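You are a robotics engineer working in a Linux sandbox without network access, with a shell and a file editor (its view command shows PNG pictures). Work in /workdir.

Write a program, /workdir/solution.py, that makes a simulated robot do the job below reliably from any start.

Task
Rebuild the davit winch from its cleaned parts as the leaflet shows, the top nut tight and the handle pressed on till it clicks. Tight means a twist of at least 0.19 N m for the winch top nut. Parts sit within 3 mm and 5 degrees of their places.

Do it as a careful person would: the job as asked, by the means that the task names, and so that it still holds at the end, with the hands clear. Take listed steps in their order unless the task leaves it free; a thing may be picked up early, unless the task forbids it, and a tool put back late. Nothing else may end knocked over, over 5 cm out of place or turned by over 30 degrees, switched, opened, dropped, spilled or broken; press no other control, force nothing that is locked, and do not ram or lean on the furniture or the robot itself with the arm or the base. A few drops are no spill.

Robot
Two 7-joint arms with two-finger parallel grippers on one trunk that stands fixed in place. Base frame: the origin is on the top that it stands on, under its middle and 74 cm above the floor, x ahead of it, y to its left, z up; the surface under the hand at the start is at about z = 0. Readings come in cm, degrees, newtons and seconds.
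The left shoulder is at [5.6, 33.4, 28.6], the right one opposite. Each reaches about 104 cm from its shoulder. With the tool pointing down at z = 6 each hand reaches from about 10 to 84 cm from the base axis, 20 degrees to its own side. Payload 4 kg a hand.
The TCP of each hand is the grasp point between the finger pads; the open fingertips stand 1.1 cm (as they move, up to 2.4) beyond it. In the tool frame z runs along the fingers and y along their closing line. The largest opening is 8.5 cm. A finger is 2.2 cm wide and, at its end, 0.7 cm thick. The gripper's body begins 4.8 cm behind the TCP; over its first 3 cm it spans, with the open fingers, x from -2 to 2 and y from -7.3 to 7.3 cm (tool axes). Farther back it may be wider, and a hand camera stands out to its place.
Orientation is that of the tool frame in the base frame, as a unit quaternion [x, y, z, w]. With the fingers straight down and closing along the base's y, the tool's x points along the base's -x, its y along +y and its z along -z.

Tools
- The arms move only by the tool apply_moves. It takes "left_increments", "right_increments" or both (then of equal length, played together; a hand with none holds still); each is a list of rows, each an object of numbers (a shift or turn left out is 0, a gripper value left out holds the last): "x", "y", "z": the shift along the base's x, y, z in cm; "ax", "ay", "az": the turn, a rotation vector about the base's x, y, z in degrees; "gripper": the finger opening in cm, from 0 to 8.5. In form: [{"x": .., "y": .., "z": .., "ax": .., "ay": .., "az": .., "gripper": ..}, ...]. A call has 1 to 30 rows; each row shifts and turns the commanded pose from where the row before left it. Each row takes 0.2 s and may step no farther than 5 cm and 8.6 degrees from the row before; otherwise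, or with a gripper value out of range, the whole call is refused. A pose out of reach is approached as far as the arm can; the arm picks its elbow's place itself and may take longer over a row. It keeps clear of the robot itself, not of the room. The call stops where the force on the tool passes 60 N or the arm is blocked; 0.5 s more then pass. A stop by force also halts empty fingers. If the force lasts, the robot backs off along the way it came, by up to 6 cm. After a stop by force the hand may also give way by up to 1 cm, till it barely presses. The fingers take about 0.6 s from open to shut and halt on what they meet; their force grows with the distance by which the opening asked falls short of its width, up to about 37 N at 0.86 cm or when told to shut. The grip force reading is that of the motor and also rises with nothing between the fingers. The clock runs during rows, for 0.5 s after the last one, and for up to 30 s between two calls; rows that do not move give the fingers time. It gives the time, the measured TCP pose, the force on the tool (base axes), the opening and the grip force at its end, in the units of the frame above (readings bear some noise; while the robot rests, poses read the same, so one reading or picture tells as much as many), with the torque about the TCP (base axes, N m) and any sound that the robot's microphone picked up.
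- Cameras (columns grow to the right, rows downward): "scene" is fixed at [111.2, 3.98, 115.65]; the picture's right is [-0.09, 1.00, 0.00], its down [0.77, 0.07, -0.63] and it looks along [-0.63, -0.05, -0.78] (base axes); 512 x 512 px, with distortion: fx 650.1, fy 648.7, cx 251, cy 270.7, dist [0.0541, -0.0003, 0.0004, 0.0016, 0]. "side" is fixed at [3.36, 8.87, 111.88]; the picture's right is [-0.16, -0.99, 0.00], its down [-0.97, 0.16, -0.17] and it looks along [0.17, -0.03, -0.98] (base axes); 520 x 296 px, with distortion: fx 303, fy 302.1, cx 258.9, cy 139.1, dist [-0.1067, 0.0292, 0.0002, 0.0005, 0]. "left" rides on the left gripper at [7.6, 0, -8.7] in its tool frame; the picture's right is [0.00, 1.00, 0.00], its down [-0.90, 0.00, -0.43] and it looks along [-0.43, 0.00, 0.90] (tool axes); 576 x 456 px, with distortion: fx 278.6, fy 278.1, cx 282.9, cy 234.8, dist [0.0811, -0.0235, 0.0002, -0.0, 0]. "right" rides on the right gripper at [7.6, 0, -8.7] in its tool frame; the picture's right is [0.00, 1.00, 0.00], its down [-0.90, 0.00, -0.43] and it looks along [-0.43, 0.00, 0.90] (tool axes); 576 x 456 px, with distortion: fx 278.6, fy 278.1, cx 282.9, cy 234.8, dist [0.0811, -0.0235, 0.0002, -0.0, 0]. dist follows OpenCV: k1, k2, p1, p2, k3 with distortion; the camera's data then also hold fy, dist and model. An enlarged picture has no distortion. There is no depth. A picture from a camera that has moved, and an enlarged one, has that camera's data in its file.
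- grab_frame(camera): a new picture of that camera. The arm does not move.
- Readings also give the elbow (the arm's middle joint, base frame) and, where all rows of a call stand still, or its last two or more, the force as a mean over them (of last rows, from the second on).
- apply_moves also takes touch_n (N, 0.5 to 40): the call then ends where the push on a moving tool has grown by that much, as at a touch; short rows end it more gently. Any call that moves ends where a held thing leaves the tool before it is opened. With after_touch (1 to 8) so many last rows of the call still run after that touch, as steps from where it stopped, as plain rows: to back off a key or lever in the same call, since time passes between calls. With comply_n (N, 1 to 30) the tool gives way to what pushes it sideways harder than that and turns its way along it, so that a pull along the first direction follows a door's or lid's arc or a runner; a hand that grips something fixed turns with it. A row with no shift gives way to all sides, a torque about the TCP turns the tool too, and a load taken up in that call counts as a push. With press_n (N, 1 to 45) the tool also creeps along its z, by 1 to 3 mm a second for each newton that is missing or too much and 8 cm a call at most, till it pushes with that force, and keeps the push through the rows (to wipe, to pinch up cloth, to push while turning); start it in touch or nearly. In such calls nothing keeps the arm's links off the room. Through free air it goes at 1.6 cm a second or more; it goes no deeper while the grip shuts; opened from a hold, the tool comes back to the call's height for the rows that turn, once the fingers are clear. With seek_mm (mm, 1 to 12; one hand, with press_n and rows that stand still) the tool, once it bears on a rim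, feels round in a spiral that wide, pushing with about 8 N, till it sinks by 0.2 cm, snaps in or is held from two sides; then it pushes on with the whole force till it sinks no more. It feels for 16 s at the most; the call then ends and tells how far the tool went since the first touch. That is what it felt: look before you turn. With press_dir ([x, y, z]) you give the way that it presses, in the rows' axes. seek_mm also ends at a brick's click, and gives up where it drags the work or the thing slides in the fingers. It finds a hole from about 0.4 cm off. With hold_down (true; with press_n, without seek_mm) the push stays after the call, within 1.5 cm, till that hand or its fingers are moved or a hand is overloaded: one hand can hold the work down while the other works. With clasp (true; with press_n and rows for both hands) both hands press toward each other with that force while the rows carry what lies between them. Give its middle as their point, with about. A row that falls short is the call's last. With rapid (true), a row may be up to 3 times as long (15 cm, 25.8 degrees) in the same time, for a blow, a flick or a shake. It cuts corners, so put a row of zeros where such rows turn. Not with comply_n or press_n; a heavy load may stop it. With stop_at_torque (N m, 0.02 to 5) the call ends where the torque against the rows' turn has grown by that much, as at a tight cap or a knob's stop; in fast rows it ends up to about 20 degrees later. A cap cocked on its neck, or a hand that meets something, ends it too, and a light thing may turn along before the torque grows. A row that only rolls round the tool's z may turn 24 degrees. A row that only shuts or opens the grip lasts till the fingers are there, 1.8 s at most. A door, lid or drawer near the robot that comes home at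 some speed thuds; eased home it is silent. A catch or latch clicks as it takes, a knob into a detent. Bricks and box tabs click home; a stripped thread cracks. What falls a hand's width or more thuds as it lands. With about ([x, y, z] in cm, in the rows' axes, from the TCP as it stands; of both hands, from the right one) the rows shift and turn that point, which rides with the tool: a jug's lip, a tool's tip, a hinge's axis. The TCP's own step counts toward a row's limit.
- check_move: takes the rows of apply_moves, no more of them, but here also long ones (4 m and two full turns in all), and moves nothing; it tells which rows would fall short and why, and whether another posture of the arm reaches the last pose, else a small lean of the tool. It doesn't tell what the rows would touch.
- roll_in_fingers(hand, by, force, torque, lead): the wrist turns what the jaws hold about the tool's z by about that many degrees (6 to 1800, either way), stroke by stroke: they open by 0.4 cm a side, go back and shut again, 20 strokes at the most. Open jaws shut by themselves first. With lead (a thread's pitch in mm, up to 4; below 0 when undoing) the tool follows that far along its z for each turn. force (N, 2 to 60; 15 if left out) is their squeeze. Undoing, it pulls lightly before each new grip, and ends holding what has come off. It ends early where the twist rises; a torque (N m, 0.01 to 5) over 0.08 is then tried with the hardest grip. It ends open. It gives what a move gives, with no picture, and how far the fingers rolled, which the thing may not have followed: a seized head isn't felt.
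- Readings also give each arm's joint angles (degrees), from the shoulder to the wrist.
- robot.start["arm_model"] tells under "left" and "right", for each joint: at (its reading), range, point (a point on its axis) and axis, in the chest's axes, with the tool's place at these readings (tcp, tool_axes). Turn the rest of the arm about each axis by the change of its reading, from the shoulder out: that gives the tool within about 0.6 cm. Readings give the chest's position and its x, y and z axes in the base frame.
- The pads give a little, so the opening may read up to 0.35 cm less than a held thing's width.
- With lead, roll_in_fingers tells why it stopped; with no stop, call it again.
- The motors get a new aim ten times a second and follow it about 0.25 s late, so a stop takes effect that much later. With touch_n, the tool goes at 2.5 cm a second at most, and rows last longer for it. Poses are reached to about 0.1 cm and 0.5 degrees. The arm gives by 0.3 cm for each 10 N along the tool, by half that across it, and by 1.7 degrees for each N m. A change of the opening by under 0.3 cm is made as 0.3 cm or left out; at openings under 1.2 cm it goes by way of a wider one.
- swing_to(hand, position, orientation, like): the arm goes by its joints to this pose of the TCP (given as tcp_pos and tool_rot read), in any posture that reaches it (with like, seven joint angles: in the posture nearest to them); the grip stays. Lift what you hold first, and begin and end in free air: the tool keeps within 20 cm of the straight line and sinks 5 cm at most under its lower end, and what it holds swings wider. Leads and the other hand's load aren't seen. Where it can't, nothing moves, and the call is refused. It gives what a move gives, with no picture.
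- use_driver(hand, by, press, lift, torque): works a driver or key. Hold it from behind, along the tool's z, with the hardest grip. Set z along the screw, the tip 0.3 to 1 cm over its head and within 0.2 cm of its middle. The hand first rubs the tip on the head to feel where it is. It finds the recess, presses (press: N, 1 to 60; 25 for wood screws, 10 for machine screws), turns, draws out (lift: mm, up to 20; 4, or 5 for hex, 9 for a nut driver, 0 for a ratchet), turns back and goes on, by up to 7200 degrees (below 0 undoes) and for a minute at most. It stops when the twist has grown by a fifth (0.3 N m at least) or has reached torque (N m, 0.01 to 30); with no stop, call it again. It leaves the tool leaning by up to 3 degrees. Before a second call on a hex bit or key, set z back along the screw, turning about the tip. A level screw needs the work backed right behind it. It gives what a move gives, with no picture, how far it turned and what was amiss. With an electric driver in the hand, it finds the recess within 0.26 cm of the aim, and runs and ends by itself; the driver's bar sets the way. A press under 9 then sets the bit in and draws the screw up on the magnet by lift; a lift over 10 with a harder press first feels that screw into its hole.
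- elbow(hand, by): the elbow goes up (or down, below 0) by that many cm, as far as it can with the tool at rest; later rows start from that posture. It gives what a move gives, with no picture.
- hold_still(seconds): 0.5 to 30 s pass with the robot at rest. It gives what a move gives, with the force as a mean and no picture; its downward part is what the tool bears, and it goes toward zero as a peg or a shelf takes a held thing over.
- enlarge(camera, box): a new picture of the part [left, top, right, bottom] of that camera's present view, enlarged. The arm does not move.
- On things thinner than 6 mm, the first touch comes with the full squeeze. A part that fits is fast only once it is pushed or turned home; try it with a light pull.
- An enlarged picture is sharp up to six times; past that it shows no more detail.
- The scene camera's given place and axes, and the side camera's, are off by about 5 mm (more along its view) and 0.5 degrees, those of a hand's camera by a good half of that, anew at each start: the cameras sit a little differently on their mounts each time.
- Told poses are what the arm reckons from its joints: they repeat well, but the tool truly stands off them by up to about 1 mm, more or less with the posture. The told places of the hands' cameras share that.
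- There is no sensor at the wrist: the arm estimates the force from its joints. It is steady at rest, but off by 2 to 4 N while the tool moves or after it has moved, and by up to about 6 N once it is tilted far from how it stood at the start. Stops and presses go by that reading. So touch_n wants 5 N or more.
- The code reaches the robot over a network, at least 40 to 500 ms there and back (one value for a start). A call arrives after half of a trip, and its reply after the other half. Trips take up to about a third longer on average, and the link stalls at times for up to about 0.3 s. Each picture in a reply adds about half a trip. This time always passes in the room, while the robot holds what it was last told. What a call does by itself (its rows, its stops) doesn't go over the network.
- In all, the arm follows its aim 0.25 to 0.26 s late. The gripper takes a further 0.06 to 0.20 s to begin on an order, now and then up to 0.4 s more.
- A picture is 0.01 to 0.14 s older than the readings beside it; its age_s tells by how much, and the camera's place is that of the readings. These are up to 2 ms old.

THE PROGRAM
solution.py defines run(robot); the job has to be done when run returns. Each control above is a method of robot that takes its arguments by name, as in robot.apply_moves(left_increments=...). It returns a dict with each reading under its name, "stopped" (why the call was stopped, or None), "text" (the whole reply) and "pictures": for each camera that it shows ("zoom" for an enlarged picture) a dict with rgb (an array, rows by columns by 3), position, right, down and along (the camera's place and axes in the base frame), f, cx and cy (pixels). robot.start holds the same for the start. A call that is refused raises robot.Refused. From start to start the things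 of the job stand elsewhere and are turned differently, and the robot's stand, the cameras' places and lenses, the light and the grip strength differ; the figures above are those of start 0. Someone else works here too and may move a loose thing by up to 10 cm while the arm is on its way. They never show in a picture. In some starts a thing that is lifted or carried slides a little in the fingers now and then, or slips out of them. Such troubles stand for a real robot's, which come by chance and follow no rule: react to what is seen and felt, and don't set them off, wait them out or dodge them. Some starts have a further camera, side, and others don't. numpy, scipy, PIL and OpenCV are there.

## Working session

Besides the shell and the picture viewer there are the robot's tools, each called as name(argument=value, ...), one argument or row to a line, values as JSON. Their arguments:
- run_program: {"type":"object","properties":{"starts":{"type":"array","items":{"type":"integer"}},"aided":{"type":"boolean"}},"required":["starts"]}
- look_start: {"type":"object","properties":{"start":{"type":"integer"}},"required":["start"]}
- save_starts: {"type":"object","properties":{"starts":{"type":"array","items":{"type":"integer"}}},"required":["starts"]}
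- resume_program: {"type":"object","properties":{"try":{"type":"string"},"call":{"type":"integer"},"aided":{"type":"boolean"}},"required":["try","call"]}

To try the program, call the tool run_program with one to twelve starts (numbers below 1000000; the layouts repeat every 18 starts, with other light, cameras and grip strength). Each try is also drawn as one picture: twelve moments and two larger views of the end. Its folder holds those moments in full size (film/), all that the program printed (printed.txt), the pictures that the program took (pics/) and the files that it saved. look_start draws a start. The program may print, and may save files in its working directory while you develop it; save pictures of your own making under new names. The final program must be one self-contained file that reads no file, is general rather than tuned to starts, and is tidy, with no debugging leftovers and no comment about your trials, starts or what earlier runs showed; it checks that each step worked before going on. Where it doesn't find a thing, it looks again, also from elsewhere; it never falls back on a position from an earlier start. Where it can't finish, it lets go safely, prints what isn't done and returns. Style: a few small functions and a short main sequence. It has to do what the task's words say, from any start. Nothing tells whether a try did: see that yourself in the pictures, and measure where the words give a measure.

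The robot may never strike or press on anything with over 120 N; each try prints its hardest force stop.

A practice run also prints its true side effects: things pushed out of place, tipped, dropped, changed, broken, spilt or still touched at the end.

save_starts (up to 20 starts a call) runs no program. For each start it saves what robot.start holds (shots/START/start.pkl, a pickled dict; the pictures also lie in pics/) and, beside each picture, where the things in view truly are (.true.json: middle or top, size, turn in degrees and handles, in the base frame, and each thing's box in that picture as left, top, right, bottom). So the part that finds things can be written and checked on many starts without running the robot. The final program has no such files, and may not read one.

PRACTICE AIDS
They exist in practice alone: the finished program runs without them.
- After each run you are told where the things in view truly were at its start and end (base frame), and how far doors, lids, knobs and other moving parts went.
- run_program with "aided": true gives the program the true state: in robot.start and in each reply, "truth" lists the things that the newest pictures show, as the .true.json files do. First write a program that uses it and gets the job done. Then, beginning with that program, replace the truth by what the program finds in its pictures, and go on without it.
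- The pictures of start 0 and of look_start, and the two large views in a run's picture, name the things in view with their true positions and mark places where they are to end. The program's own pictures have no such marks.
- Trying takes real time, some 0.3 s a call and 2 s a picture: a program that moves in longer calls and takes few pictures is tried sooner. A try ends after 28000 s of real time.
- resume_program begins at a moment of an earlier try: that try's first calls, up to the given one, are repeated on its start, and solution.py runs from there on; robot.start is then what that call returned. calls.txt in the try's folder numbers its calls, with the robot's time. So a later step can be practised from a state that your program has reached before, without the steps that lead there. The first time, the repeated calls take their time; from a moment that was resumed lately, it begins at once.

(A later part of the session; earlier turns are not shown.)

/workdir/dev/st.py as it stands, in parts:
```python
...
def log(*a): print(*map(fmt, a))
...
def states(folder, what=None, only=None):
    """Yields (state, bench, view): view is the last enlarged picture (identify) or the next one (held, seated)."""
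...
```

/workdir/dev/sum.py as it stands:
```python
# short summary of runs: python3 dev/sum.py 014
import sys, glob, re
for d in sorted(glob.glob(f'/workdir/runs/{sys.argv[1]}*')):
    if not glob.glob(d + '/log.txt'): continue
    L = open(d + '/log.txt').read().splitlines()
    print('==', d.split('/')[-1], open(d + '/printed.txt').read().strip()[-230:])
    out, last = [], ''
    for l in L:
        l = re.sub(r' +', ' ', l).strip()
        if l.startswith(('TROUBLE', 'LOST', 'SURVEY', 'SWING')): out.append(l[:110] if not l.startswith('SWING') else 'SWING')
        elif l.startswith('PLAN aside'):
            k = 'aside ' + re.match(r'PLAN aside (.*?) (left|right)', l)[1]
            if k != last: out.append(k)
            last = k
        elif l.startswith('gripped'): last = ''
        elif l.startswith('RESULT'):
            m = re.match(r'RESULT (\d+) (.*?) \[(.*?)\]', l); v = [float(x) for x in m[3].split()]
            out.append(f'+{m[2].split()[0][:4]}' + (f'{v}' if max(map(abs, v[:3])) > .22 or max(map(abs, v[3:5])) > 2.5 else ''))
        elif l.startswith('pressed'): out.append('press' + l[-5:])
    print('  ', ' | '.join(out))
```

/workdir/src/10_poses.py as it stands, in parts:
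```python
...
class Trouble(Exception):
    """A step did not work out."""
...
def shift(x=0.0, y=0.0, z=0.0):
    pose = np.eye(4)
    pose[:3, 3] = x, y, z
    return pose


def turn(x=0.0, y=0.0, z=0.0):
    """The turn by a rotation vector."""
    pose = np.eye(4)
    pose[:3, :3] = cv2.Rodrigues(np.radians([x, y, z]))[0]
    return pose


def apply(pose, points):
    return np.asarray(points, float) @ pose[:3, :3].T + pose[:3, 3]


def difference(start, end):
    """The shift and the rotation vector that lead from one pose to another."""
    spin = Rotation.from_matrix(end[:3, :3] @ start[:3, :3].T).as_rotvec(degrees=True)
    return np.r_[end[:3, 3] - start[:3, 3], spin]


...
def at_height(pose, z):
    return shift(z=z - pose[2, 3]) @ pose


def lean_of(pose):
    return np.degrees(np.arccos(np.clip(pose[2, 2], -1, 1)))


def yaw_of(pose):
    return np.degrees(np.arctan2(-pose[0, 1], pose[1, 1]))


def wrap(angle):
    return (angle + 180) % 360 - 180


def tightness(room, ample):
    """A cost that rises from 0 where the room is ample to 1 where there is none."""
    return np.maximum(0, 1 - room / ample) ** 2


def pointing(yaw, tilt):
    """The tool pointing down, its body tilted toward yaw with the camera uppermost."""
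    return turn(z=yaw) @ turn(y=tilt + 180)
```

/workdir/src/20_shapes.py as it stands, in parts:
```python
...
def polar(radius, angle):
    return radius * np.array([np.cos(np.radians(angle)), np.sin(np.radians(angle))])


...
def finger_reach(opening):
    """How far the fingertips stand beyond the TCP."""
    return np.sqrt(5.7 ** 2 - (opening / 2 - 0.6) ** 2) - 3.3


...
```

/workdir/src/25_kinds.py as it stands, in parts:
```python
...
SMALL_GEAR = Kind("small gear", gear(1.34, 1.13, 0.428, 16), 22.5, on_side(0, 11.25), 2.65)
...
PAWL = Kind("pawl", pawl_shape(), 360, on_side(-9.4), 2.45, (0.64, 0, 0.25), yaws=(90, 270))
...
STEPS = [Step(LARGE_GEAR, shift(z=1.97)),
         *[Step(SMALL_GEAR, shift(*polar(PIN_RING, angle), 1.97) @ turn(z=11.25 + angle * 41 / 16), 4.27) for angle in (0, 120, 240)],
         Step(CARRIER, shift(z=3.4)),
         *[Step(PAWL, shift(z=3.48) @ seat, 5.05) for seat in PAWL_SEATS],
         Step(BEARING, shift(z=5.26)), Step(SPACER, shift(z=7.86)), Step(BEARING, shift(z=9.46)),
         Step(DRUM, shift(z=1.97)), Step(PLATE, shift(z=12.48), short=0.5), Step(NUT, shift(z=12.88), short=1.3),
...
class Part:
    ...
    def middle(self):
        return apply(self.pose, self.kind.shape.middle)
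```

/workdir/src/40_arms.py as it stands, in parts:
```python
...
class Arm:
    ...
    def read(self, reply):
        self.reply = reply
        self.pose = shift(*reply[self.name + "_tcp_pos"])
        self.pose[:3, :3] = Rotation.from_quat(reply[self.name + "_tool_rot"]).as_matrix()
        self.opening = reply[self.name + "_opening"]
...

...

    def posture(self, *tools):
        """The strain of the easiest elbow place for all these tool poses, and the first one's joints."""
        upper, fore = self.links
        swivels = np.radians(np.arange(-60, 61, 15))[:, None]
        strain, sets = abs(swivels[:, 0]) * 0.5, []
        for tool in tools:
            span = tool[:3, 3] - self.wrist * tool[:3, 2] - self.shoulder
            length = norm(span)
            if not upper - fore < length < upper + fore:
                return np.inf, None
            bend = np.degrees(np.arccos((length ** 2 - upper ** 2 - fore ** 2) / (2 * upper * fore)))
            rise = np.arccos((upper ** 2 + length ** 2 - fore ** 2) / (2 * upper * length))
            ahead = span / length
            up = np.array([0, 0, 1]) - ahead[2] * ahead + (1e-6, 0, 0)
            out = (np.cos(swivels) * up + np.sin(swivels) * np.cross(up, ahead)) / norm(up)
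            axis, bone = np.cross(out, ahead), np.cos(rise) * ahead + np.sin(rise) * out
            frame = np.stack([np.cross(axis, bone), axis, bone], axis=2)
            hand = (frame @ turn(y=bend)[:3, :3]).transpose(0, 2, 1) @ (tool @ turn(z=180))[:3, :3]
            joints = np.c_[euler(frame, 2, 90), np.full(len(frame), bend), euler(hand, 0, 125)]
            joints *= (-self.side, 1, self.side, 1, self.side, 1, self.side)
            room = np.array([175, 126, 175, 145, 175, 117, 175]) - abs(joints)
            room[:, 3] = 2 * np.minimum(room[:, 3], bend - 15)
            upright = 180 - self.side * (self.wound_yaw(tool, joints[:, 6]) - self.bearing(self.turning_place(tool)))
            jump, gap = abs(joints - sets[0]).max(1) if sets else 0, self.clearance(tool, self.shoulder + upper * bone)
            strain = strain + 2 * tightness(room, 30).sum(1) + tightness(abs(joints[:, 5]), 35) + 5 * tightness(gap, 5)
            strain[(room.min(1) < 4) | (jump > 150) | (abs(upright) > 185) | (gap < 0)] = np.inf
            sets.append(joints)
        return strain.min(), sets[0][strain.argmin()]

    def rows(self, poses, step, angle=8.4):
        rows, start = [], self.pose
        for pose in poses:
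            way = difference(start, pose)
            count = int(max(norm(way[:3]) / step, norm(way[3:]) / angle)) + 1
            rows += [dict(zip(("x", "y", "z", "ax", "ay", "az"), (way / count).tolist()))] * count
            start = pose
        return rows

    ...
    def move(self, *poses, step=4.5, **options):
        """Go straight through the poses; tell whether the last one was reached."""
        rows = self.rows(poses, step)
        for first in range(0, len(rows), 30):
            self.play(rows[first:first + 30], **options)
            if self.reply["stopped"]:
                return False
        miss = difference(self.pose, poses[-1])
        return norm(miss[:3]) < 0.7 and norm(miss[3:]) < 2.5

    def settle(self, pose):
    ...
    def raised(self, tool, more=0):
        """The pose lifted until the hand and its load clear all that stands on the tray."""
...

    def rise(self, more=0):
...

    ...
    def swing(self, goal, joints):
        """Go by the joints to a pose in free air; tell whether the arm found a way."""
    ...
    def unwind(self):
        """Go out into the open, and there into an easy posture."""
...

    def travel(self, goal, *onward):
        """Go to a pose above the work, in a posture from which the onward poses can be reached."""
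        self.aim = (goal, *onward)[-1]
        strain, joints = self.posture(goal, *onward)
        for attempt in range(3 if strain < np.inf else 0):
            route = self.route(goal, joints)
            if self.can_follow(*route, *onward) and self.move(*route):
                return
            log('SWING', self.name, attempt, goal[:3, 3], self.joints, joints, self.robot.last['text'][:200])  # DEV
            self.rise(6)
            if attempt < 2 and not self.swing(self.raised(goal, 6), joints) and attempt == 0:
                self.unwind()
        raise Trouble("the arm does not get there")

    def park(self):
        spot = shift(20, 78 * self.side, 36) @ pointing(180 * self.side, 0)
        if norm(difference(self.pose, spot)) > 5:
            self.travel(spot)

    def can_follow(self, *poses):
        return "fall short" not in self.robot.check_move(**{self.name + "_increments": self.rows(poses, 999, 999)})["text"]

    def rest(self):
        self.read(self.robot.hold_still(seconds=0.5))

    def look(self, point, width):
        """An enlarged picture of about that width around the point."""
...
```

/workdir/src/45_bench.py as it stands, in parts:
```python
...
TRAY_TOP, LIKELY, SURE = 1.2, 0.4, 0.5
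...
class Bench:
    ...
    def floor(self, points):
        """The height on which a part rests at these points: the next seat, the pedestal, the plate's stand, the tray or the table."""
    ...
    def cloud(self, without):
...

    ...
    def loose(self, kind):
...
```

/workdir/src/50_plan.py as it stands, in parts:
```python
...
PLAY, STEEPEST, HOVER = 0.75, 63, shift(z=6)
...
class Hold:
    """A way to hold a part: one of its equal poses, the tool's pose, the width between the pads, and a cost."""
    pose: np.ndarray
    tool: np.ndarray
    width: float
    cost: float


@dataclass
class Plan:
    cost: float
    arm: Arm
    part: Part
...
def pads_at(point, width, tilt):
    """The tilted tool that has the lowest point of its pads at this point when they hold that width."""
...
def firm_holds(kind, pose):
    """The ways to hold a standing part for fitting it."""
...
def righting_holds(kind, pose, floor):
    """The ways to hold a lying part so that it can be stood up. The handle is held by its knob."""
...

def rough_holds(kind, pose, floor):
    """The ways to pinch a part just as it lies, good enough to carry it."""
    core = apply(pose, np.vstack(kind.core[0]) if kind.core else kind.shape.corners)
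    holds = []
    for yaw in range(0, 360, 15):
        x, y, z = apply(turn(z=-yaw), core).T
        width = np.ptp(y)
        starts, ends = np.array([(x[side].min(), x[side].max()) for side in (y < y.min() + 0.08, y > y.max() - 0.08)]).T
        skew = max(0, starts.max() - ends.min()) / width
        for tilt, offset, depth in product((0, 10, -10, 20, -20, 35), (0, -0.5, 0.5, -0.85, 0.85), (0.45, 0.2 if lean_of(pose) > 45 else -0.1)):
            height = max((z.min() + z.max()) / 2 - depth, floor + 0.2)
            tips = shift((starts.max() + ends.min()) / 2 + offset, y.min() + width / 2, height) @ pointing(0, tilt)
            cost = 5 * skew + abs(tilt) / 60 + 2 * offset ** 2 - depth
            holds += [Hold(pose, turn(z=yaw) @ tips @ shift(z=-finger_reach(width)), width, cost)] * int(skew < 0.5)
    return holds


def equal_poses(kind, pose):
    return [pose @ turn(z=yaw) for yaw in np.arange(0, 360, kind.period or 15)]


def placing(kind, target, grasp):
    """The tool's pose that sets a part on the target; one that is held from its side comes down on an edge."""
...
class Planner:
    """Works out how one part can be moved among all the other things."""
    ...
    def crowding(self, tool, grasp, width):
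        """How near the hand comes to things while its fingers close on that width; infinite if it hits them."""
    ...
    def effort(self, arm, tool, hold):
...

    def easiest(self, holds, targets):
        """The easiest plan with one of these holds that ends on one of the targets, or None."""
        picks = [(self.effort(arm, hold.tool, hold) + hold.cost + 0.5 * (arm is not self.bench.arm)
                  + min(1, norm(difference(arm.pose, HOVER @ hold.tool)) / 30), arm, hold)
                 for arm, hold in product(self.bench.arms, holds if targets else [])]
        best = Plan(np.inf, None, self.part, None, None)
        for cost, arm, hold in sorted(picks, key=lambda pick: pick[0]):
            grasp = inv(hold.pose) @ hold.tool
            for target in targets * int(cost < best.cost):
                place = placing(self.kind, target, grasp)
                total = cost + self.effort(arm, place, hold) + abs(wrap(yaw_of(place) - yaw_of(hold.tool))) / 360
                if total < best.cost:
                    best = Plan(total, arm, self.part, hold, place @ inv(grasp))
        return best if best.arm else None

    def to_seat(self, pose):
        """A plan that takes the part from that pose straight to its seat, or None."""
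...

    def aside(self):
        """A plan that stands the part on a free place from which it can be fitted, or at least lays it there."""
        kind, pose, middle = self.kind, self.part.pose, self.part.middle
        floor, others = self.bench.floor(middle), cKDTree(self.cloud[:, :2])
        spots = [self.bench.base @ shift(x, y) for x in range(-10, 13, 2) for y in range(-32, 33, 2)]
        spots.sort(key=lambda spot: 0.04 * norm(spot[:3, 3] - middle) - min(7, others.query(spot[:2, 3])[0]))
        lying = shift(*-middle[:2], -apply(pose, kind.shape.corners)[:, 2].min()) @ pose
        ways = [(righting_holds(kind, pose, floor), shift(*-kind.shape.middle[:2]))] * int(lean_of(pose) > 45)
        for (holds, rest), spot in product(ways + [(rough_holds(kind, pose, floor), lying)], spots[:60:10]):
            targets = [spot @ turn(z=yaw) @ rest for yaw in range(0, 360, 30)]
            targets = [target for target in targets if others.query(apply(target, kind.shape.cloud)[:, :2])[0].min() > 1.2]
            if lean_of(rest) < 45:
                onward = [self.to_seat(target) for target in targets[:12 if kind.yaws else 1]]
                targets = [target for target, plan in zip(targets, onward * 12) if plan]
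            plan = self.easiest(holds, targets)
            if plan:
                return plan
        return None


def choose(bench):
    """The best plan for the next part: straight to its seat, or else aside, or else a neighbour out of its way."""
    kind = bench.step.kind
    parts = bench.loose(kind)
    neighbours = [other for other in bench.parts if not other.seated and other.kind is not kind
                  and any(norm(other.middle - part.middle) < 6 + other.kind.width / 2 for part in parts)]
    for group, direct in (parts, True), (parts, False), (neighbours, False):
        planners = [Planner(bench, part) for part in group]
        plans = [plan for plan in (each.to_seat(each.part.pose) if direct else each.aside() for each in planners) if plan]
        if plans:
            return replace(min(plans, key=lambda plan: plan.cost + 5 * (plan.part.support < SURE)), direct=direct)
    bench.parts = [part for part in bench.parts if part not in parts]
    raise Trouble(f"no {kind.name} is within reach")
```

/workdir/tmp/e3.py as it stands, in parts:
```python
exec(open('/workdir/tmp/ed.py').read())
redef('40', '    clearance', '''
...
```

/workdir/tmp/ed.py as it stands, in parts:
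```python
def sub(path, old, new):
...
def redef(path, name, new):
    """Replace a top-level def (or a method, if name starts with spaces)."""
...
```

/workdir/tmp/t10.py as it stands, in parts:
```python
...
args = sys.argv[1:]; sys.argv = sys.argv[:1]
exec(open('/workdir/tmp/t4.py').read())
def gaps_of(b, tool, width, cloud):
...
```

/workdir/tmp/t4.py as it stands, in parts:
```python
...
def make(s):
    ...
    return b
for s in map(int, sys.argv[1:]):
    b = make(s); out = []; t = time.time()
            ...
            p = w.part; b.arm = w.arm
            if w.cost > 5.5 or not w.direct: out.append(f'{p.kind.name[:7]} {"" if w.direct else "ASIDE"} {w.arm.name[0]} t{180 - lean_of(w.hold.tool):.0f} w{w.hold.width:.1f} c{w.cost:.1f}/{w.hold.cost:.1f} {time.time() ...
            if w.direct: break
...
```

```bash
cd /workdir && cat > tmp/e4.py <<'EOF'
exec(open('/workdir/tmp/ed.py').read())
redef('40', '    travel', '''
    def travel(self, goal, *onward):
        """Go to a pose above the work, in a posture from which the onward poses can be reached."""
        self.aim = (goal, *onward)[-1]
        strain, joints = self.posture(goal, *onward)
        for attempt in range(3 if strain < np.inf else 0):
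            route = self.route(goal, joints)
            if self.can_follow(*route, *onward):
                if self.move(*route):
                    return
                if self.reply["stopped"]:
                    break
            log('SWING', self.name, attempt, goal[:3, 3], self.joints, joints, self.robot.last['text'][:200])  # DEV
            self.rise(6)
            if attempt < 2 and not self.swing(self.raised(goal, 6), joints) and attempt == 0:
                self.unwind()
        raise Trouble("the arm does not get there")
''')
redef('40', '    can_follow', '''
    def can_follow(self, *poses):
        try:
            return "fall short" not in self.robot.check_move(**{self.name + "_increments": self.rows(poses, 999, 999)})["text"]
        except self.robot.Refused:
            return False
''')
sub('40', '''            if self.reply["stopped"]:
                return False
        miss =''', '''            if self.reply["stopped"]:
                return False
            if "out of reach" in self.reply["text"]:
                break
        miss =''')
redef('50', 'rough_holds', '''
def rough_holds(kind, pose, floor):
    """The ways to pinch a part just as it lies, good enough to carry it. None goes from corner to corner."""
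    core = apply(pose, np.vstack(kind.core[0]) if kind.core else kind.shape.corners)
    widths, holds = np.array([np.ptp(core[:, :2] @ polar(1, yaw + 90)) for yaw in range(180)]), []
    for yaw in widths.argmin() + np.arange(0, 360, 15):
        width, (x, y, z) = widths[yaw % 180], apply(turn(z=-yaw), core).T
        if width > widths[np.arange(yaw - 20, yaw + 21) % 180].min() + 0.12:
            continue
        sides = [np.c_[x, z][side] for side in (y < y.min() + 0.05, y > y.max() - 0.05)]
        for tilt, offset, depth in product((0, 12, -12, 26, -26, 38, 52), (0, -0.45, 0.45, -0.85, 0.85), (0.45, 0.1)):
            height = max(z.mean() - depth, floor + 0.2) + 1.1 * abs(np.sin(np.radians(tilt)))
            tips = shift(np.mean([side[:, 0].mean() for side in sides]) + offset - tilt / 60, y.min() + width / 2, height) @ pointing(0, tilt)
            if min(bite(tips, side) for side in sides) > 0.2:
                cost = abs(tilt) / 60 + 2 * offset ** 2 - depth + 0.3 * (width - widths.min())
                holds.append(Hold(pose, turn(z=yaw) @ tips @ shift(z=-finger_reach(width)), width, cost))
    return holds
''')
EOF
python3 tmp/e4.py; cat > tmp/w4.py <<'EOF'
exec(open('/workdir/dev/st.py').read())
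for f in sys.argv[1:]:
    f,*only=f.split(':')
    for s,b,v in states(f,'trouble',[int(x) for x in only]):
        print(s['n'],b.step.kind.name,[(p.kind.name,p.middle.round(1),round(lean_of(p.pose)),round(p.support,2)) for p in b.parts if not p.seated and p.kind is b.step.kind])
EOF
OMP_NUM_THREADS=1 python3 tmp/w4.py 016_start37 016_start40 016_start36 | cut -c1-200; python3 dev/sum.py 016 | tail -60 | cut -c1-200
```

```text
246 pawl [('pawl', array([16.1, 30.7,  0.7]), 0, np.float64(0.7)), ('pawl', array([16. , 40.3,  0.7]), 0, np.float64(0.69))]
250 pawl [('pawl', array([16.1, 30.7,  0.7]), 0, np.float64(0.7)), ('pawl', array([16. , 40.3,  0.7]), 0, np.float64(0.69))]
296 pawl []
312 pawl []
316 pawl []
320 pawl []
324 pawl []
328 pawl []
332 pawl []
336 pawl []
340 pawl []
344 pawl []
348 pawl []
352 pawl []
326 pawl []
396 pawl [('pawl', array([15.6, 38. ,  0.6]), 97, np.float64(0.68))]
406 pawl [('pawl', array([15.6, 38. ,  0.6]), 97, np.float64(0.68))]
416 pawl [('pawl', array([15.6, 38. ,  0.6]), 97, np.float64(0.68))]
426 pawl [('pawl', array([15.6, 38. ,  0.6]), 97, np.float64(0.68))]
436 pawl [('pawl', array([15.6, 38. ,  0.6]), 97, np.float64(0.68))]
446 pawl [('pawl', array([15.6, 38. ,  0.6]), 97, np.float64(0.68))]
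446 pawl []
472 pawl []
476 pawl []
480 pawl []
484 pawl []
488 pawl []
176 small gear [('small gear', array([22.8, 28.6,  1.9]), 0, np.float64(0.73))]
225 carrier [('carrier', array([44.1,  7.9,  2.1]), 0, np.float64(0.72))]
415 pawl [('pawl', array([29.9, 28.2,  1.7]), 90, np.float64(0.84))]
435 pawl [('pawl', array([28.8, 27.6,  2.1]), 103, np.float64(0.55))]
463 pawl [('pawl', array([29.1, 27. ,  1.7]), 90, np.float64(0.76))]
576 spacer [('spacer', array([23.5, 43. ,  1.7]), 90, np.float64(0.46))]
== 016_start36 The winch is rebuilt: the top nut is tight and the handle has clicked.
   SURVEY 15 lacks ['pawl'] call 82 | +larg | +smal | +smal | SWING | TROUBLE the arm does not get there call 176 | +smal | TROUBLE the carrier is not in the fingers call 225 | +carr | +pawl | aside p
== 016_start37 Stopped: the pawl could not be fitted. Not fitted: pawl, bearing, spacer, bearing, drum, top plate, top nut, handle.
   SURVEY 15 lacks ['drum'] call 74 | +larg | +smal | +smal[0.1, -0.26, -0.01, -0.03, 0.05, 159.38] | aside small gear | +smal | +carr | +pawl | aside pawl | SWING | SWING | TROUBLE the arm does not g
== 016_start38 The winch is rebuilt: the top nut is tight and the handle has clicked.
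   SURVEY 15 lacks [] call 73 | SWING | TROUBLE the arm does not get there call 78 | SWING | TROUBLE the arm does not get there call 83 | SWING | TROUBLE the arm does not get there call 88 | aside lar
== 016_start39 The winch is rebuilt: the top nut is tight and the handle has clicked.
   SURVEY 15 lacks [] call 79 | +larg | +smal | +smal | +smal | +carr | +pawl | +pawl | aside pawl | +pawl | +bear | +spac | +bear | +drum | +top | +top | +hand | pressFalse | press True
== 016_start40 Stopped: the pawl could not be fitted. Not fitted: pawl, bearing, spacer, bearing, drum, top plate, top nut, handle.
   SURVEY 14 lacks ['pawl', 'bearing', 'drum'] call 82 | +larg | +smal | +smal | aside small gear | +smal | +carr | +pawl | aside pawl | TROUBLE no pawl is within reach call 326 | SWING | +pawl | asid
== 016_start41 The winch is rebuilt: the top nut is tight and the handle has clicked.
   SURVEY 15 lacks ['pawl'] call 76 | SWING | +larg | +smal | SWING | +smal | +smal | +carr | +pawl | aside pawl | SWING | SWING | +pawl | TROUBLE no pawl is within reach call 429 | SWING | TROUBLE no
== 016_start42 
   
== 016_start43 The winch is rebuilt: the top nut is tight and the handle has clicked.
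   SURVEY 15 lacks [] call 79 | aside large gear | SWING | TROUBLE the arm does not get there call 83 | SWING | TROUBLE the arm does not get there call 87 | SWING | TROUBLE the arm does not get there 
== 016_start44 Stopped: the pedestal was not found. Not fitted: large gear, small gear, small gear, small gear, carrier, pawl, pawl, pawl, bearing, spacer, bearing, drum, top plate, top nut, handle.
   
```

```bash
cd /workdir && cat > tmp/e5.py <<'EOF'
exec(open('/workdir/tmp/ed.py').read())
sub('50', '''        sides = [np.c_[x, z][side] for side''', '''        sides = [np.c_[x, y, z][side] for side''')
sub('50', '''def rough_holds(kind, pose, floor):''', '''def bite(tips, points):
    """How far the pads, ending at that pose, reach over the face or line that these points span."""
    x, _, z = apply(inv(tips), np.vstack(np.linspace(points.mean(0), points, 3))).T
    return np.minimum(1.1 - abs(x), -z).max()


def rough_holds(kind, pose, floor):''')
sub('50', '''    cost: float
    arm: Arm
    part: Part
    hold: Hold
    goal: np.ndarray
    direct: bool = False
''', '''    """Which arm is to bring a part to which pose, and whether that is its seat. With an infinite cost, there is no way."""
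    cost: float = np.inf
    arm: Arm = None
    part: Part = None
    hold: Hold = None
    goal: np.ndarray = None
    direct: bool = False
''')
redef('50', '    easiest', '''
    def easiest(self, holds, targets):
        """The easiest plan with one of these holds that ends on one of the targets, each given with a further cost."""
        picks = [(self.effort(arm, hold.tool, hold) + hold.cost + 0.5 * (arm is not self.bench.arm)
                  + min(1, norm(difference(arm.pose, HOVER @ hold.tool)) / 30), arm, hold)
                 for arm, hold in product(self.bench.arms, holds if targets else [])]
        best = Plan()
        for (cost, arm, hold), (target, further) in product(sorted(picks, key=itemgetter(0)), targets):
            if cost + further < best.cost:
                grasp = inv(hold.pose) @ hold.tool
                place = placing(self.kind, target, grasp)
                total = cost + further + self.effort(arm, place, hold) + abs(wrap(yaw_of(place) - yaw_of(hold.tool))) / 360
                if total < best.cost:
                    best = Plan(total, arm, self.part, hold, place @ inv(grasp))
        return best
''')
redef('50', '    to_seat', '''
    def to_seat(self, pose=None):
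        """A plan that takes the part straight to its seat, from where it is or from that pose."""
        pose = self.part.pose if pose is None else pose
        seats = [(self.goal @ turn(z=yaw), 0) for yaw in np.arange(0, 360, self.kind.period or 15)]
        return replace(self.easiest(firm_holds(self.kind, pose) if lean_of(pose) < 45 else [], seats), direct=True)

    def to_free_place(self, holds, rest):
        """A plan that leaves the part resting in this way on a free place; if it stands, one from which it can be fitted."""
        others = cKDTree(self.cloud[:, :2])
        spots = [self.bench.base @ shift(x, y) for x in range(-10, 13, 2) for y in range(-32, 33, 2)]
        spots.sort(key=lambda spot: 0.04 * norm(spot[:3, 3] - self.part.middle) - min(7, others.query(spot[:2, 3])[0]))
        plan = Plan()
        for spot in spots[:60:10]:
            targets = [spot @ turn(z=yaw) @ rest for yaw in range(0, 360, 30)]
            targets = [target for target in targets if others.query(apply(target, self.kind.shape.cloud)[:, :2])[0].min() > 1.2]
            onward = [self.to_seat(target).cost + 1 for target in targets[:12 if self.kind.yaws else 1] if lean_of(rest) < 45]
            plan = self.easiest(holds, list(zip(targets, (onward or [9]) * 12)))
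            if plan.cost < np.inf:
                break
        return plan

    def upright(self):
        """A plan that stands a lying part up."""
        kind, pose = self.kind, self.part.pose
        if lean_of(pose) < 45:
            return Plan()
        return self.to_free_place(righting_holds(kind, pose, self.bench.floor(self.part.middle)), shift(*-kind.shape.middle[:2]))
''')
redef('50', '    aside', '''
    def aside(self):
        """A plan that carries the part to a free place just as it lies."""
        kind, pose, middle = self.kind, self.part.pose, self.part.middle
        rest = shift(*-middle[:2], -apply(pose, kind.shape.corners)[:, 2].min()) @ pose
        return self.to_free_place(rough_holds(kind, pose, self.bench.floor(middle)), rest)
''')
redef('50', 'choose', '''
def choose(bench):
    """The best plan for the next part: straight to its seat, or else by way of a free place, or else a neighbour out of its way."""
    kind, plans = bench.step.kind, [Plan()]
    parts = bench.loose(kind)
    neighbours = [other for other in bench.parts if not other.seated and other.kind is not kind
                  and any(norm(other.middle - part.middle) < 6 + other.kind.width / 2 for part in parts)]
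    for group, way, enough in ((parts, Planner.to_seat, 8), (parts, Planner.upright, 14),
                               (parts, Planner.aside, np.inf), (neighbours, Planner.aside, np.inf)):
        for part in group:
            plan = way(Planner(bench, part))
            plans.append(replace(plan, cost=plan.cost + 5 * (part.support < SURE)))
        if min(plan.cost for plan in plans) < enough:
            return min(plans, key=lambda plan: plan.cost)
    bench.parts = [part for part in bench.parts if part not in parts]
    raise Trouble(f"no {kind.name} is within reach")
''')
sub('50', '''def equal_poses(kind, pose):
    return [pose @ turn(z=yaw) for yaw in np.arange(0, 360, kind.period or 15)]


''', '')
EOF
python3 tmp/e5.py; sed -i 's/b.fixtures.append((LEAFLET, \(shift.*turn(y=27)\)))/b.leaflet = \1/; s/if w.cost > 5.5 or not w.direct/if w.cost > 6 or not w.direct/' tmp/t4.py; grep -n leaflet tmp/t4.py; export OMP_NUM_THREADS=1; (python3 tmp/t4.py 0 1 2 3 4 5 6 7 8 > tmp/t4a.txt 2>&1 & python3 tmp/t4.py 9 10 11 12 13 14 15 16 17 > tmp/t4b.txt 2>&1; wait); cat tmp/t4a.txt tmp/t4b.txt
```

```text
13:    b.base = shift(*ped[0], 1.2); b.leaflet = shift(ped[0][0] + 18.55, LEAF.get(s, ped[0][1] * 0.5), 0) @ turn(y=27)
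0 36 pawl ASIDE l t0 w1.2 c5.1/-0.1 10s|pawl ASIDE l t26 w2.4 c13.6/0.7 6s|pawl ASIDE l t10 w2.5 c9.1/0.0 1s
1 23 large g  r t60 w4.1 c7.3/0.8 2s|small g  r t60 w2.6 c9.2/0.8 1s|pawl ASIDE l t52 w1.2 c7.3/0.8 3s|pawl NONE@1,0
2 35 large g  r t60 w4.1 c7.0/0.8 2s|small g ASIDE r t0 w2.7 c7.7/0.3 8s|pawl ASIDE l t10 w2.5 c8.7/0.0 1s|pawl ASIDE l t0 w1.2 c5.0/-0.1 5s|pawl ASIDE r t12 w1.2 c6.5/0.1 2s
3 22 pawl NONE@1,0
4 47 small g ASIDE r t26 w2.7 c8.5/0.7 4s|pawl ASIDE l t26 w2.4 c8.9/2.2 7s|pawl ASIDE l t38 w2.4 c15.8/0.9 5s|pawl ASIDE l t26 w1.4 c10.3/0.3 5s|pawl ASIDE l t26 w1.4 c10.3/0.3 5s|pawl ASIDE l t26 w1.4 c10.3/0.3 5s
5 28 large g  l t52 w4.1 c7.6/0.7 2s|small g ASIDE r t52 w2.7 c12.4/1.2 4s|small g  l t38 w2.6 c6.3/0.6 2s|pawl ASIDE l t0 w2.4 c7.2/0.3 5s|pawl ASIDE l t38 w2.4 c7.4/0.9 2s|handle  l t0 w1.7 c6.4/0.0 0s
6 39 large g ASIDE r t26 w4.1 c9.3/0.3 6s|pawl ASIDE l t0 w1.2 c5.7/-0.1 10s|pawl NONE@1,0
7 27 large g ASIDE r t26 w4.1 c9.2/0.3 6s|small g  r t60 w2.6 c8.5/0.8 1s|pawl ASIDE l t12 w2.4 c12.2/0.1 6s|pawl ASIDE l t10 w2.5 c9.1/0.0 1s
8 24 pawl ASIDE l t0 w1.2 c5.7/-0.1 4s|pawl ASIDE r t52 w1.2 c9.5/0.8 1s
9 26 large g  r t60 w4.1 c8.5/0.8 2s|small g  l t45 w2.6 c6.0/0.4 1s|pawl ASIDE l t26 w1.2 c7.0/0.7 7s|pawl NONE@1,0
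10 23 small g  r t38 w2.6 c7.3/0.6 2s|small g ASIDE l t26 w2.7 c8.6/0.7 4s|pawl ASIDE l t26 w1.2 c7.8/0.3 3s|pawl ASIDE r t0 w2.4 c10.5/1.7 2s
11 21 small g ASIDE r t10 w2.6 c6.3/0.0 3s|small g ASIDE l t10 w2.6 c8.6/0.0 2s|pawl ASIDE r t0 w1.2 c6.2/-0.1 2s
12 32 large g ASIDE r t0 w4.1 c8.0/-0.1 9s|pawl ASIDE l t0 w1.4 c10.1/-0.1 6s|pawl ASIDE r t10 w2.5 c9.3/0.0 1s
13 36 large g ASIDE r t12 w4.1 c7.9/0.1 10s|small g  l t45 w2.6 c7.2/0.4 1s|pawl NONE@1,0|pawl NONE@1,0
14 23 large g  l t52 w4.1 c7.5/0.7 1s|pawl ASIDE l t0 w1.2 c5.3/-0.1 5s|pawl ASIDE r t0 w1.2 c5.9/-0.1 2s|handle ASIDE l t10 w2.5 c5.1/0.0 0s
15 26 small g ASIDE r t12 w2.7 c6.7/0.5 6s|pawl ASIDE l t26 w1.2 c6.4/0.3 3s|pawl ASIDE l t52 w2.4 c8.5/1.6 1s
16 22 small g  l t45 w2.6 c6.0/0.7 1s|pawl ASIDE l t12 w1.2 c6.6/0.5 6s|pawl ASIDE r t26 w2.4 c8.2/1.1 2s
17 18 small g  r t60 w2.6 c8.5/0.8 1s|pawl ASIDE r t26 w1.2 c6.2/0.3 2s
```

```bash
cd /workdir && cat > tmp/t5.py <<'EOF'
src=open('/workdir/tmp/t4.py').read(); exec(src[:src.index('for s in map')])
for s in map(int, sys.argv[1:]):
    b = make(s)
    for step in STEPS[:5]:
        p = b.loose(step.kind)[0]; p.pose, p.seated = b.base @ step.seat, True
    b.step = STEPS[5]
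    for p in b.loose(PAWL):
        P = Planner(b, p); H = rough_holds(PAWL, p.pose, b.floor(p.middle))
        cr = np.array([P.crowding(h.tool, inv(h.pose) @ h.tool, h.width) for h in H])
        st = np.array([[a.posture(h.tool, at_height(h.tool, 22))[0] for h in H] for a in b.arms])
        ok = np.isfinite(cr) & np.isfinite(st.min(0))
        print(s, p.middle.round(1), 'yaw', round(yaw_of(p.pose)), 'lean', round(lean_of(p.pose)), 'base', b.base[:2, 3], len(H), 'free', np.isfinite(cr).sum(), 'reach', np.isfinite(st).sum(1), 'both', ok.sum())
        if ok.sum() < 3:
            print('    free', sorted({(round(yaw_of(h.tool)), round(180 - lean_of(h.tool)), round(h.width,1)) for h, c in zip(H, cr) if c < np.inf}))
            print('    reachL', sorted({(round(yaw_of(h.tool)), round(180 - lean_of(h.tool))) for h, c in zip(H, st[0]) if c < np.inf}))
            print('    near', [(o.kind.name, (o.middle - p.middle)[:2].round(1)) for o in b.parts if o is not p and norm(o.middle - p.middle) < 9])
EOF
OMP_NUM_THREADS=1 python3 tmp/t5.py 1 3 6 9 13 4 | sed 's/np.float64//g; s/array//g'
```

```text
1 [16.2 40.2  0.7] yaw 20 lean 0 base [35.6  6.4] 364 free 79 reach [72  0] both 45
1 [16.3 30.6  0.7] yaw 140 lean 0 base [35.6  6.4] 364 free 4 reach [52 81] both 4
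1 [49.4 10.   1.9] yaw 5 lean 0 base [35.6  6.4] 364 free 289 reach [336 264] both 274
3 [17.  21.4  0.7] yaw -118 lean 0 base [35.6  1.4] 364 free 0 reach [ 72 239] both 0
    free []
    reachL [(-129, 38), (-114, 38), (-114, 52), (-24, 26), (-24, 38), (-24, 52), (51, 52), (66, 52), (156, 26)]
    near []
3 [30.6 34.6  1.9] yaw -7 lean 0 base [35.6  1.4] 364 free 328 reach [198  68] both 242
3 [47.5  4.8  1.9] yaw 15 lean 0 base [35.6  1.4] 364 free 255 reach [331 311] both 245
6 [16.9  4.2  0.7] yaw -55 lean 0 base [35.6  1.4] 364 free 0 reach [266 334] both 0
    free []
    reachL [(-141, 0), (-141, 12), (-141, 26), (-141, 38), (-141, 52), (-66, 0), (-66, 12), (-66, 26), (-66, 38), (-66, 52), (-51, 0), (-51, 12), (-51, 26), (-51, 38), (-51, 52), (39, 0), (39, 12), (39, 26), (39, 38), (39, 52), (114, 0), (114, 12), (114, 26), (129, 0), (129, 12), (129, 26)]
    near []
6 [33.6 29.7  1.9] yaw 30 lean 0 base [35.6  1.4] 364 free 364 reach [232 190] both 330
6 [46.3  7.8  1.9] yaw 78 lean 0 base [35.6  1.4] 364 free 321 reach [341 305] both 316
9 [17.  25.1  0.7] yaw 69 lean 0 base [35.6  6.4] 364 free 0 reach [ 74 214] both 0
    free []
    reachL [(-115, 38), (-115, 52), (-100, 38), (-100, 52), (-25, 26), (-25, 38), (-25, 52), (65, 52), (155, 26)]
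    near []
9 [24.1 43.7  1.9] yaw -36 lean 0 base [35.6  6.4] 364 free 109 reach [142   8] both 68
9 [33.7 21.2  1.9] yaw -20 lean 0 base [35.6  6.4] 364 free 323 reach [266 312] both 323
13 [15.8 19.5  1.9] yaw -145 lean 0 base [30.6 -3.6] 364 free 191 reach [ 67 274] both 184
13 [20.2 34.7  1.9] yaw 10 lean 0 base [30.6 -3.6] 364 free 54 reach [87 58] both 39
13 [28.7 11.2  1.9] yaw -20 lean 0 base [30.6 -3.6] 364 free 364 reach [290 343] both 364
4 [15.7 38.   0.5] yaw -158 lean 90 base [35.6  1.4] 176 free 18 reach [15  0] both 9
4 [20.2 26.6  1.9] yaw 47 lean 0 base [35.6  1.4] 364 free 19 reach [ 76 242] both 17
4 [49.4  9.7  1.9] yaw 21 lean 0 base [35.6  1.4] 364 free 277 reach [341 291] both 270
```

```bash
cd /workdir && cat > tmp/e6.py <<'EOF'
exec(open('/workdir/tmp/ed.py').read())
redef('50', 'bite', '''
def bites(tips, offsets, points):
    """How far the pads reach over the face or line that these points span, for each offset of the fingertips along x."""
    local = apply(inv(tips), np.vstack(np.linspace(points.mean(0), points, 3)) - offsets[:, None, None] * (1, 0, 0))
    return np.minimum(1.1 - abs(local[..., 0]), -local[..., 2]).max(1)
''')
redef('50', 'rough_holds', '''
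def rough_holds(kind, pose, floor):
    """The ways to pinch a part just as it lies, good enough to carry it. One on its side is best taken square."""
    core = apply(pose, np.vstack(kind.core[0]) if kind.core else kind.shape.corners)
    widths, holds = np.array([np.ptp(core[:, :2] @ polar(1, yaw + 90)) for yaw in range(180)]), []
    for yaw in widths.argmin() + np.arange(0, 360, 15):
        width, points = widths[yaw % 180], apply(turn(z=-yaw), core)
        middle = (points.min(0) + points.max(0)) / 2
        sides = [points[side * (points - middle)[:, 1] > width / 2 - 0.05] for side in (1, -1)]
        skew = max(0, max(side[:, 0].min() for side in sides) - min(side[:, 0].max() for side in sides)) / width
        cornered = lean_of(pose) > 45 and width > widths[np.arange(yaw - 20, yaw + 21) % 180].min() + 0.12
        for tilt, depth in product((0, 12, -12, 26, -26, 38, 52), (0.45, 0.1) if skew < 0.5 else ()):
            height = max(middle[2] - depth, floor + 0.2) + 1.1 * abs(np.sin(np.radians(tilt)))
            tips, offsets = shift(*middle[:2], height) @ pointing(0, tilt), np.arange(-3, 3, 0.05)
            bite = np.minimum(*(bites(tips, offsets, side) for side in sides))
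            good = np.flatnonzero(bite > 0.2)
            for index in np.unique(np.percentile(good, (0, 25, 50, 75, 100)).astype(int)) if len(good) else []:
                tool = turn(z=yaw) @ shift(offsets[index]) @ tips @ shift(z=-finger_reach(width))
                holds.append(Hold(pose, tool, width, 5 * skew + 6 * cornered + abs(tilt) / 60 + 3 * tightness(bite[index], 1.1)))
    return holds
''')
sub('50', "(onward or [9])", "(onward or [14])")
EOF
python3 tmp/e6.py; cat > tmp/t6.py <<'EOF'
src=open('/workdir/tmp/t4.py').read(); exec(src[:src.index('for s in map')])
for s in map(int, sys.argv[1:]):
    b = make(s)
    for k,step in enumerate(STEPS):
        b.step=step; p = b.loose(step.kind)[0]; P=Planner(b,p)
        if step.kind in (PAWL,SMALL_GEAR):
            out=[]
            for a in b.arms:
                best=(np.inf,)
                for h in firm_holds(p.kind,P.goal):
                    st=a.posture(h.tool,at_height(h.tool,22))[0]; cr=P.crowding(h.tool,inv(h.pose)@h.tool,h.width)
                    best=min(best,(round(st+cr+h.cost,1),round(st,1),round(cr,1),round(yaw_of(h.tool)),round(180-lean_of(h.tool))))
                out.append(best)
            print(s,b.base[:2,3],k,p.kind.name,out)
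        p.pose,p.seated=b.base@step.seat,True
EOF
export OMP_NUM_THREADS=1; python3 tmp/t5.py 3 6 9 4 | sed 's/np.float64//g; s/array//g'; python3 tmp/t6.py 13 5 0 1 | sed 's/np.float64//g; s/array//g'
```

```text
3 [17.  21.4  0.7] yaw -118 lean 0 base [35.6  1.4] 1120 free 65 reach [289 722] both 65
3 [30.6 34.6  1.9] yaw -7 lean 0 base [35.6  1.4] 1120 free 1068 reach [700 374] both 857
3 [47.5  4.8  1.9] yaw 15 lean 0 base [35.6  1.4] 1120 free 950 reach [1029  964] both 938
6 [16.9  4.2  0.7] yaw -55 lean 0 base [35.6  1.4] 1120 free 46 reach [895 944] both 46
6 [33.6 29.7  1.9] yaw 30 lean 0 base [35.6  1.4] 1120 free 1100 reach [782 534] both 942
6 [46.3  7.8  1.9] yaw 78 lean 0 base [35.6  1.4] 1120 free 903 reach [1008  944] both 885
9 [17.  25.1  0.7] yaw 69 lean 0 base [35.6  6.4] 1120 free 33 reach [270 577] both 32
9 [24.1 43.7  1.9] yaw -36 lean 0 base [35.6  6.4] 1120 free 532 reach [464 130] both 351
9 [33.7 21.2  1.9] yaw -20 lean 0 base [35.6  6.4] 1120 free 1000 reach [920 857] both 959
4 [15.7 38.   0.5] yaw -158 lean 90 base [35.6  1.4] 444 free 58 reach [38  2] both 24
4 [20.2 26.6  1.9] yaw 47 lean 0 base [35.6  1.4] 1120 free 175 reach [296 684] both 171
4 [49.4  9.7  1.9] yaw 21 lean 0 base [35.6  1.4] 1120 free 963 reach [1033  913] both 953
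13 [30.6 -3.6] 1 small gear [((2.0), (0.3), (1.0), 11, 45), ((1.9), (0.5), (0.7), -11, 52)]
13 [30.6 -3.6] 2 small gear [(inf,), ((1.5), (0.2), (0.7), 116, 45)]
13 [30.6 -3.6] 3 small gear [((2.5), (1.1), (0.7), -116, 45), (inf,)]
13 [30.6 -3.6] 5 pawl [((1.0), (0.0), (0.7), 60, 38), ((3.1), (2.1), (0.7), 60, 38)]
13 [30.6 -3.6] 6 pawl [(inf,), (inf,)]
13 [30.6 -3.6] 7 pawl [(inf,), ((1.2), (0.1), (0.8), -60, 38)]
5 [30.6 -8.6] 1 small gear [((2.1), (0.4), (1.0), 11, 45), ((1.9), (0.5), (0.7), -11, 52)]
5 [30.6 -8.6] 2 small gear [(inf,), ((1.3), (0.2), (0.7), 116, 52)]
5 [30.6 -8.6] 3 small gear [((3.8), (1.4), (1.8), -116, 38), (inf,)]
5 [30.6 -8.6] 5 pawl [((1.0), (0.0), (0.7), 60, 38), ((2.1), (1.1), (0.7), 60, 38)]
5 [30.6 -8.6] 6 pawl [((1.9), (0.0), (1.6), -180, 38), (inf,)]
5 [30.6 -8.6] 7 pawl [(inf,), ((1.4), (0.1), (1.0), -60, 38)]
0 [35.6 -8.6] 1 small gear [((2.3), (0.2), (1.3), 34, 60), ((2.4), (0.6), (1.1), -11, 45)]
0 [35.6 -8.6] 2 small gear [((2.8), (0.4), (1.6), 94, 52), ((1.3), (0.1), (0.7), 116, 52)]
0 [35.6 -8.6] 3 small gear [((2.9), (1.5), (0.7), -116, 45), ((4.2), (2.7), (0.7), -94, 60)]
0 [35.6 -8.6] 5 pawl [((1.0), (0.0), (0.7), 60, 38), ((2.3), (1.3), (0.7), 60, 38)]
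0 [35.6 -8.6] 6 pawl [((1.1), (0.0), (0.8), -180, 38), ((3.5), (2.4), (0.8), -180, 38)]
0 [35.6 -8.6] 7 pawl [(inf,), ((1.1), (0.1), (0.8), -60, 38)]
1 [35.6  6.4] 1 small gear [((2.3), (0.6), (1.0), 11, 45), ((2.7), (0.9), (1.1), -11, 45)]
1 [35.6  6.4] 2 small gear [((4.5), (3.0), (0.7), 94, 60), ((2.3), (1.0), (0.7), 116, 45)]
1 [35.6  6.4] 3 small gear [((1.3), (0.2), (0.7), -116, 52), ((3.5), (1.1), (1.8), -116, 38)]
1 [35.6  6.4] 5 pawl [((1.0), (0.0), (0.7), 60, 38), (inf,)]
1 [35.6  6.4] 6 pawl [((3.0), (1.9), (0.8), -180, 38), ((1.1), (0.0), (0.8), -180, 38)]
1 [35.6  6.4] 7 pawl [(inf,), (inf,)]
```

```bash
cd /workdir && cat > tmp/t7.py <<'EOF'
src=open('/workdir/tmp/t4.py').read(); exec(src[:src.index('for s in map')])
import inspect
S=open('/workdir/src/40_arms.py').read(); i=S.index('    def posture'); j=S.index('    def rows')
code='class X(Arm):\n'+S[i:j].replace("            sets.append(joints)","            sets.append(joints); print('  z',tool[2,3].round(0),'room',room.min(1).round(0),room.argmin(1)+1,'gap',gap.round(1),'up',upright.round(0)[4],'j',joints[4].round(0))")
exec(code)
for s,k,ai,yaw,tilt in (1,7,1,-60,38),(1,7,1,-60,52),(1,7,0,-60,38),(13,6,0,180,38),(13,6,1,180,38):
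    b=make(s); a=b.arms[ai]; seat=b.base@STEPS[k].seat
    tool=shift(*apply(seat,(.64,0,.25)))@turn(z=yaw)@pads_at((0,0,0),2.45,tilt)
    print(s,k,a.name,yaw,tilt,tool[:3,3]); X.posture(a,tool,at_height(tool,22))
EOF
OMP_NUM_THREADS=1 python3 tmp/t7.py
```

```text
1 7 right -60 38 [37.49  2.99  7.87]
  z 8.0 room [59. 68. 71. 51. 38. 30. 25. 22. 17.] [2 2 7 7 7 7 7 7 6] gap [33.3 33.3 33.3 33.3 33.3 33.3 33.3 30.3 25.9] up 71.0 j [ 25.  44.  -0. 105. -54.  50. 137.]
  z 22.0 room [63. 66. 65. 60. 53. 43. 32. 21.  8.] [6 6 6 6 6 6 6 6 6] gap [33.3 33.3 33.3 33.3 33.3 33.3 33.3 31.5 27. ] up 71.0 j [ 25.  29.  -0.  98. -43.  64. 118.]
1 7 right -60 52 [37.79  2.47  7.65]
  z 8.0 room [53. 62. 47. 33. 24. 18. 15. 13.  5.] [2 2 7 7 7 7 7 7 6] gap [32.9 32.9 32.9 32.9 32.9 32.9 32.9 32.9 30.9] up 72.0 j [ 18.  51.  -0. 103. -62.  61. 151.]
  z 22.0 room [67. 67. 63. 51. 42. 34. 22. 10. -3.] [2 6 6 7 7 6 6 6 6] gap [32.9 32.9 32.9 32.9 32.9 32.9 32.9 32.9 30.4] up 72.0 j [ 18.  35.  -0. 100. -54.  71. 133.]
1 7 left -60 38 [37.49  2.99  7.87]
  z 8.0 room [15. 19. 23. 14.  4. -5.  3. 11.  7.] [6 6 7 7 7 7 7 7 6] gap [20.3 23.2 26.9 31.  33.3 33.3 33.3 33.3 33.3] up -164.0 j [  49.   59.   -0.   65.    7.   93. -171.]
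  z 22.0 room [ 1.  4.  7.  8.  7. -2.  0. -2. -7.] [6 6 6 6 7 7 7 6 6] gap [22.8 25.7 28.8 32.  33.3 33.3 33.3 33.3 33.3] up -164.0 j [  49.   50.   -0.   58.    7.  110. -168.]
13 6 left 180 38 [26.7  -3.54  7.87]
  z 8.0 room [44. 46. 46. 38. 26. 20. 17. 15. 15.] [1 4 4 7 7 7 7 7 7] gap [-7.4 -6.1  3.  15.  16.3 16.3 16.3 16.3 16.3] up -60.0 j [  87.   38.   -0.  122.   68.   41. -149.]
  z 22.0 room [36. 38. 44. 60. 56. 46. 38. 25. 11.] [1 1 1 1 7 7 6 6 6] gap [ 1.3  8.  15.4 19.4 19.4 19.4 19.4 19.4 19.4] up -60.0 j [  87.   19.   -0.  115.   48.   55. -119.]
13 6 right 180 38 [26.7  -3.54  7.87]
  z 8.0 room [ 5.  6.  7.  9. 12. 18. 20. 20. 20.] [7 7 7 7 7 7 4 4 4] gap [16.3 16.3 16.3 16.3 16.3 16.3  5.6 -1.2 -2.9] up -55.0 j [  87.   35.   -0.  135.   80.   39. -163.]
  z 22.0 room [12. 26. 35. 37. 37. 37. 33. 29. 37.] [6 6 7 4 4 4 1 1 4] gap [19.4 19.4 19.4 19.4 19.4 19.4 19.4 14.9  8.4] up -55.0 j [  87.   12.   -0.  126.   51.   52. -123.]
```

```bash
cd /workdir && cat > tmp/t8.py <<'EOF'
src=open('/workdir/tmp/t4.py').read(); exec(src[:src.index('for s in map')])
for s,K in (1,7),(13,6):
    b = make(s)
    for k,step in enumerate(STEPS[:K+1]):
        b.step=step; p = b.loose(step.kind)[0]; P=Planner(b,p)
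        if k==K:
            print([(o.kind.name,o.middle.round(1)) for o in b.parts if not o.seated])
            for h in firm_holds(p.kind,P.goal):
                print(s,round(yaw_of(h.tool)),round(180-lean_of(h.tool)),[round(a.posture(h.tool,at_height(h.tool,22))[0],1) for a in b.arms],P.crowding(h.tool,inv(h.pose)@h.tool,h.width))
        p.pose,p.seated=b.base@step.seat,True
EOF
OMP_NUM_THREADS=1 python3 tmp/t8.py | sed 's/np.float64//g; s/array//g' | awk 'NR%2==1 || /^\[/'
```

```text
[('spacer', ([39.8, 41.6,  2. ])), ('bearing', ([45.6, 33.4,  2.5])), ('bearing', ([46.6, 40.4,  2.5])), ('drum', ([44. , -8.4,  6.4])), ('handle', ([ 25.6, -16.1,   4.9])), ('pawl', ([49.4, 10. ,  1.9])), ('top nut', ([ 36.4, -26.6,   1.8])), ('top plate', ([ 45.6, -25.6,   2.3]))]
1 120 0 [(0.0), (0.0)] inf
1 120 26 [(0.3), (0.0)] inf
1 120 38 [(inf), (0.0)] inf
1 120 45 [(inf), (0.2)] inf
1 120 52 [(inf), (0.4)] inf
1 120 60 [(inf), (0.7)] inf
1 -60 0 [(0.2), (0.0)] inf
1 -60 26 [(0.5), (0.0)] inf
1 -60 38 [(1.9), (0.0)] inf
1 -60 45 [(inf), (0.0)] inf
1 -60 52 [(inf), (0.1)] inf
1 -60 60 [(inf), (0.2)] inf
[('spacer', ([35. , 32.5,  2. ])), ('bearing', ([35. , 28.5,  2.5])), ('bearing', ([42. , 33.8,  2.5])), ('drum', ([ 38.1, -22.6,   6.4])), ('handle', ([ 20.6, -26.1,   4.9])), ('pawl', ([20.2, 34.7,  1.9])), ('pawl', ([28.7, 11.2,  1.9])), ('top nut', ([ 30.6, -30.5,   1.8])), ('top plate', ([ 40.6, -35.6,   2.3]))]
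13 0 0 [(0.0), (0.0)] inf
13 0 26 [(0.0), (0.1)] inf
13 0 38 [(0.1), (0.1)] inf
13 0 45 [(0.3), (0.2)] inf
13 0 52 [(0.5), (0.4)] inf
13 0 60 [(0.9), (0.7)] inf
13 -180 0 [(0.0), (0.0)] inf
13 -180 26 [(0.0), (0.1)] inf
13 -180 38 [(0.0), (0.8)] inf
13 -180 45 [(0.2), (1.8)] inf
13 -180 52 [(2.4), (inf)] inf
13 -180 60 [(inf), (inf)] inf
```

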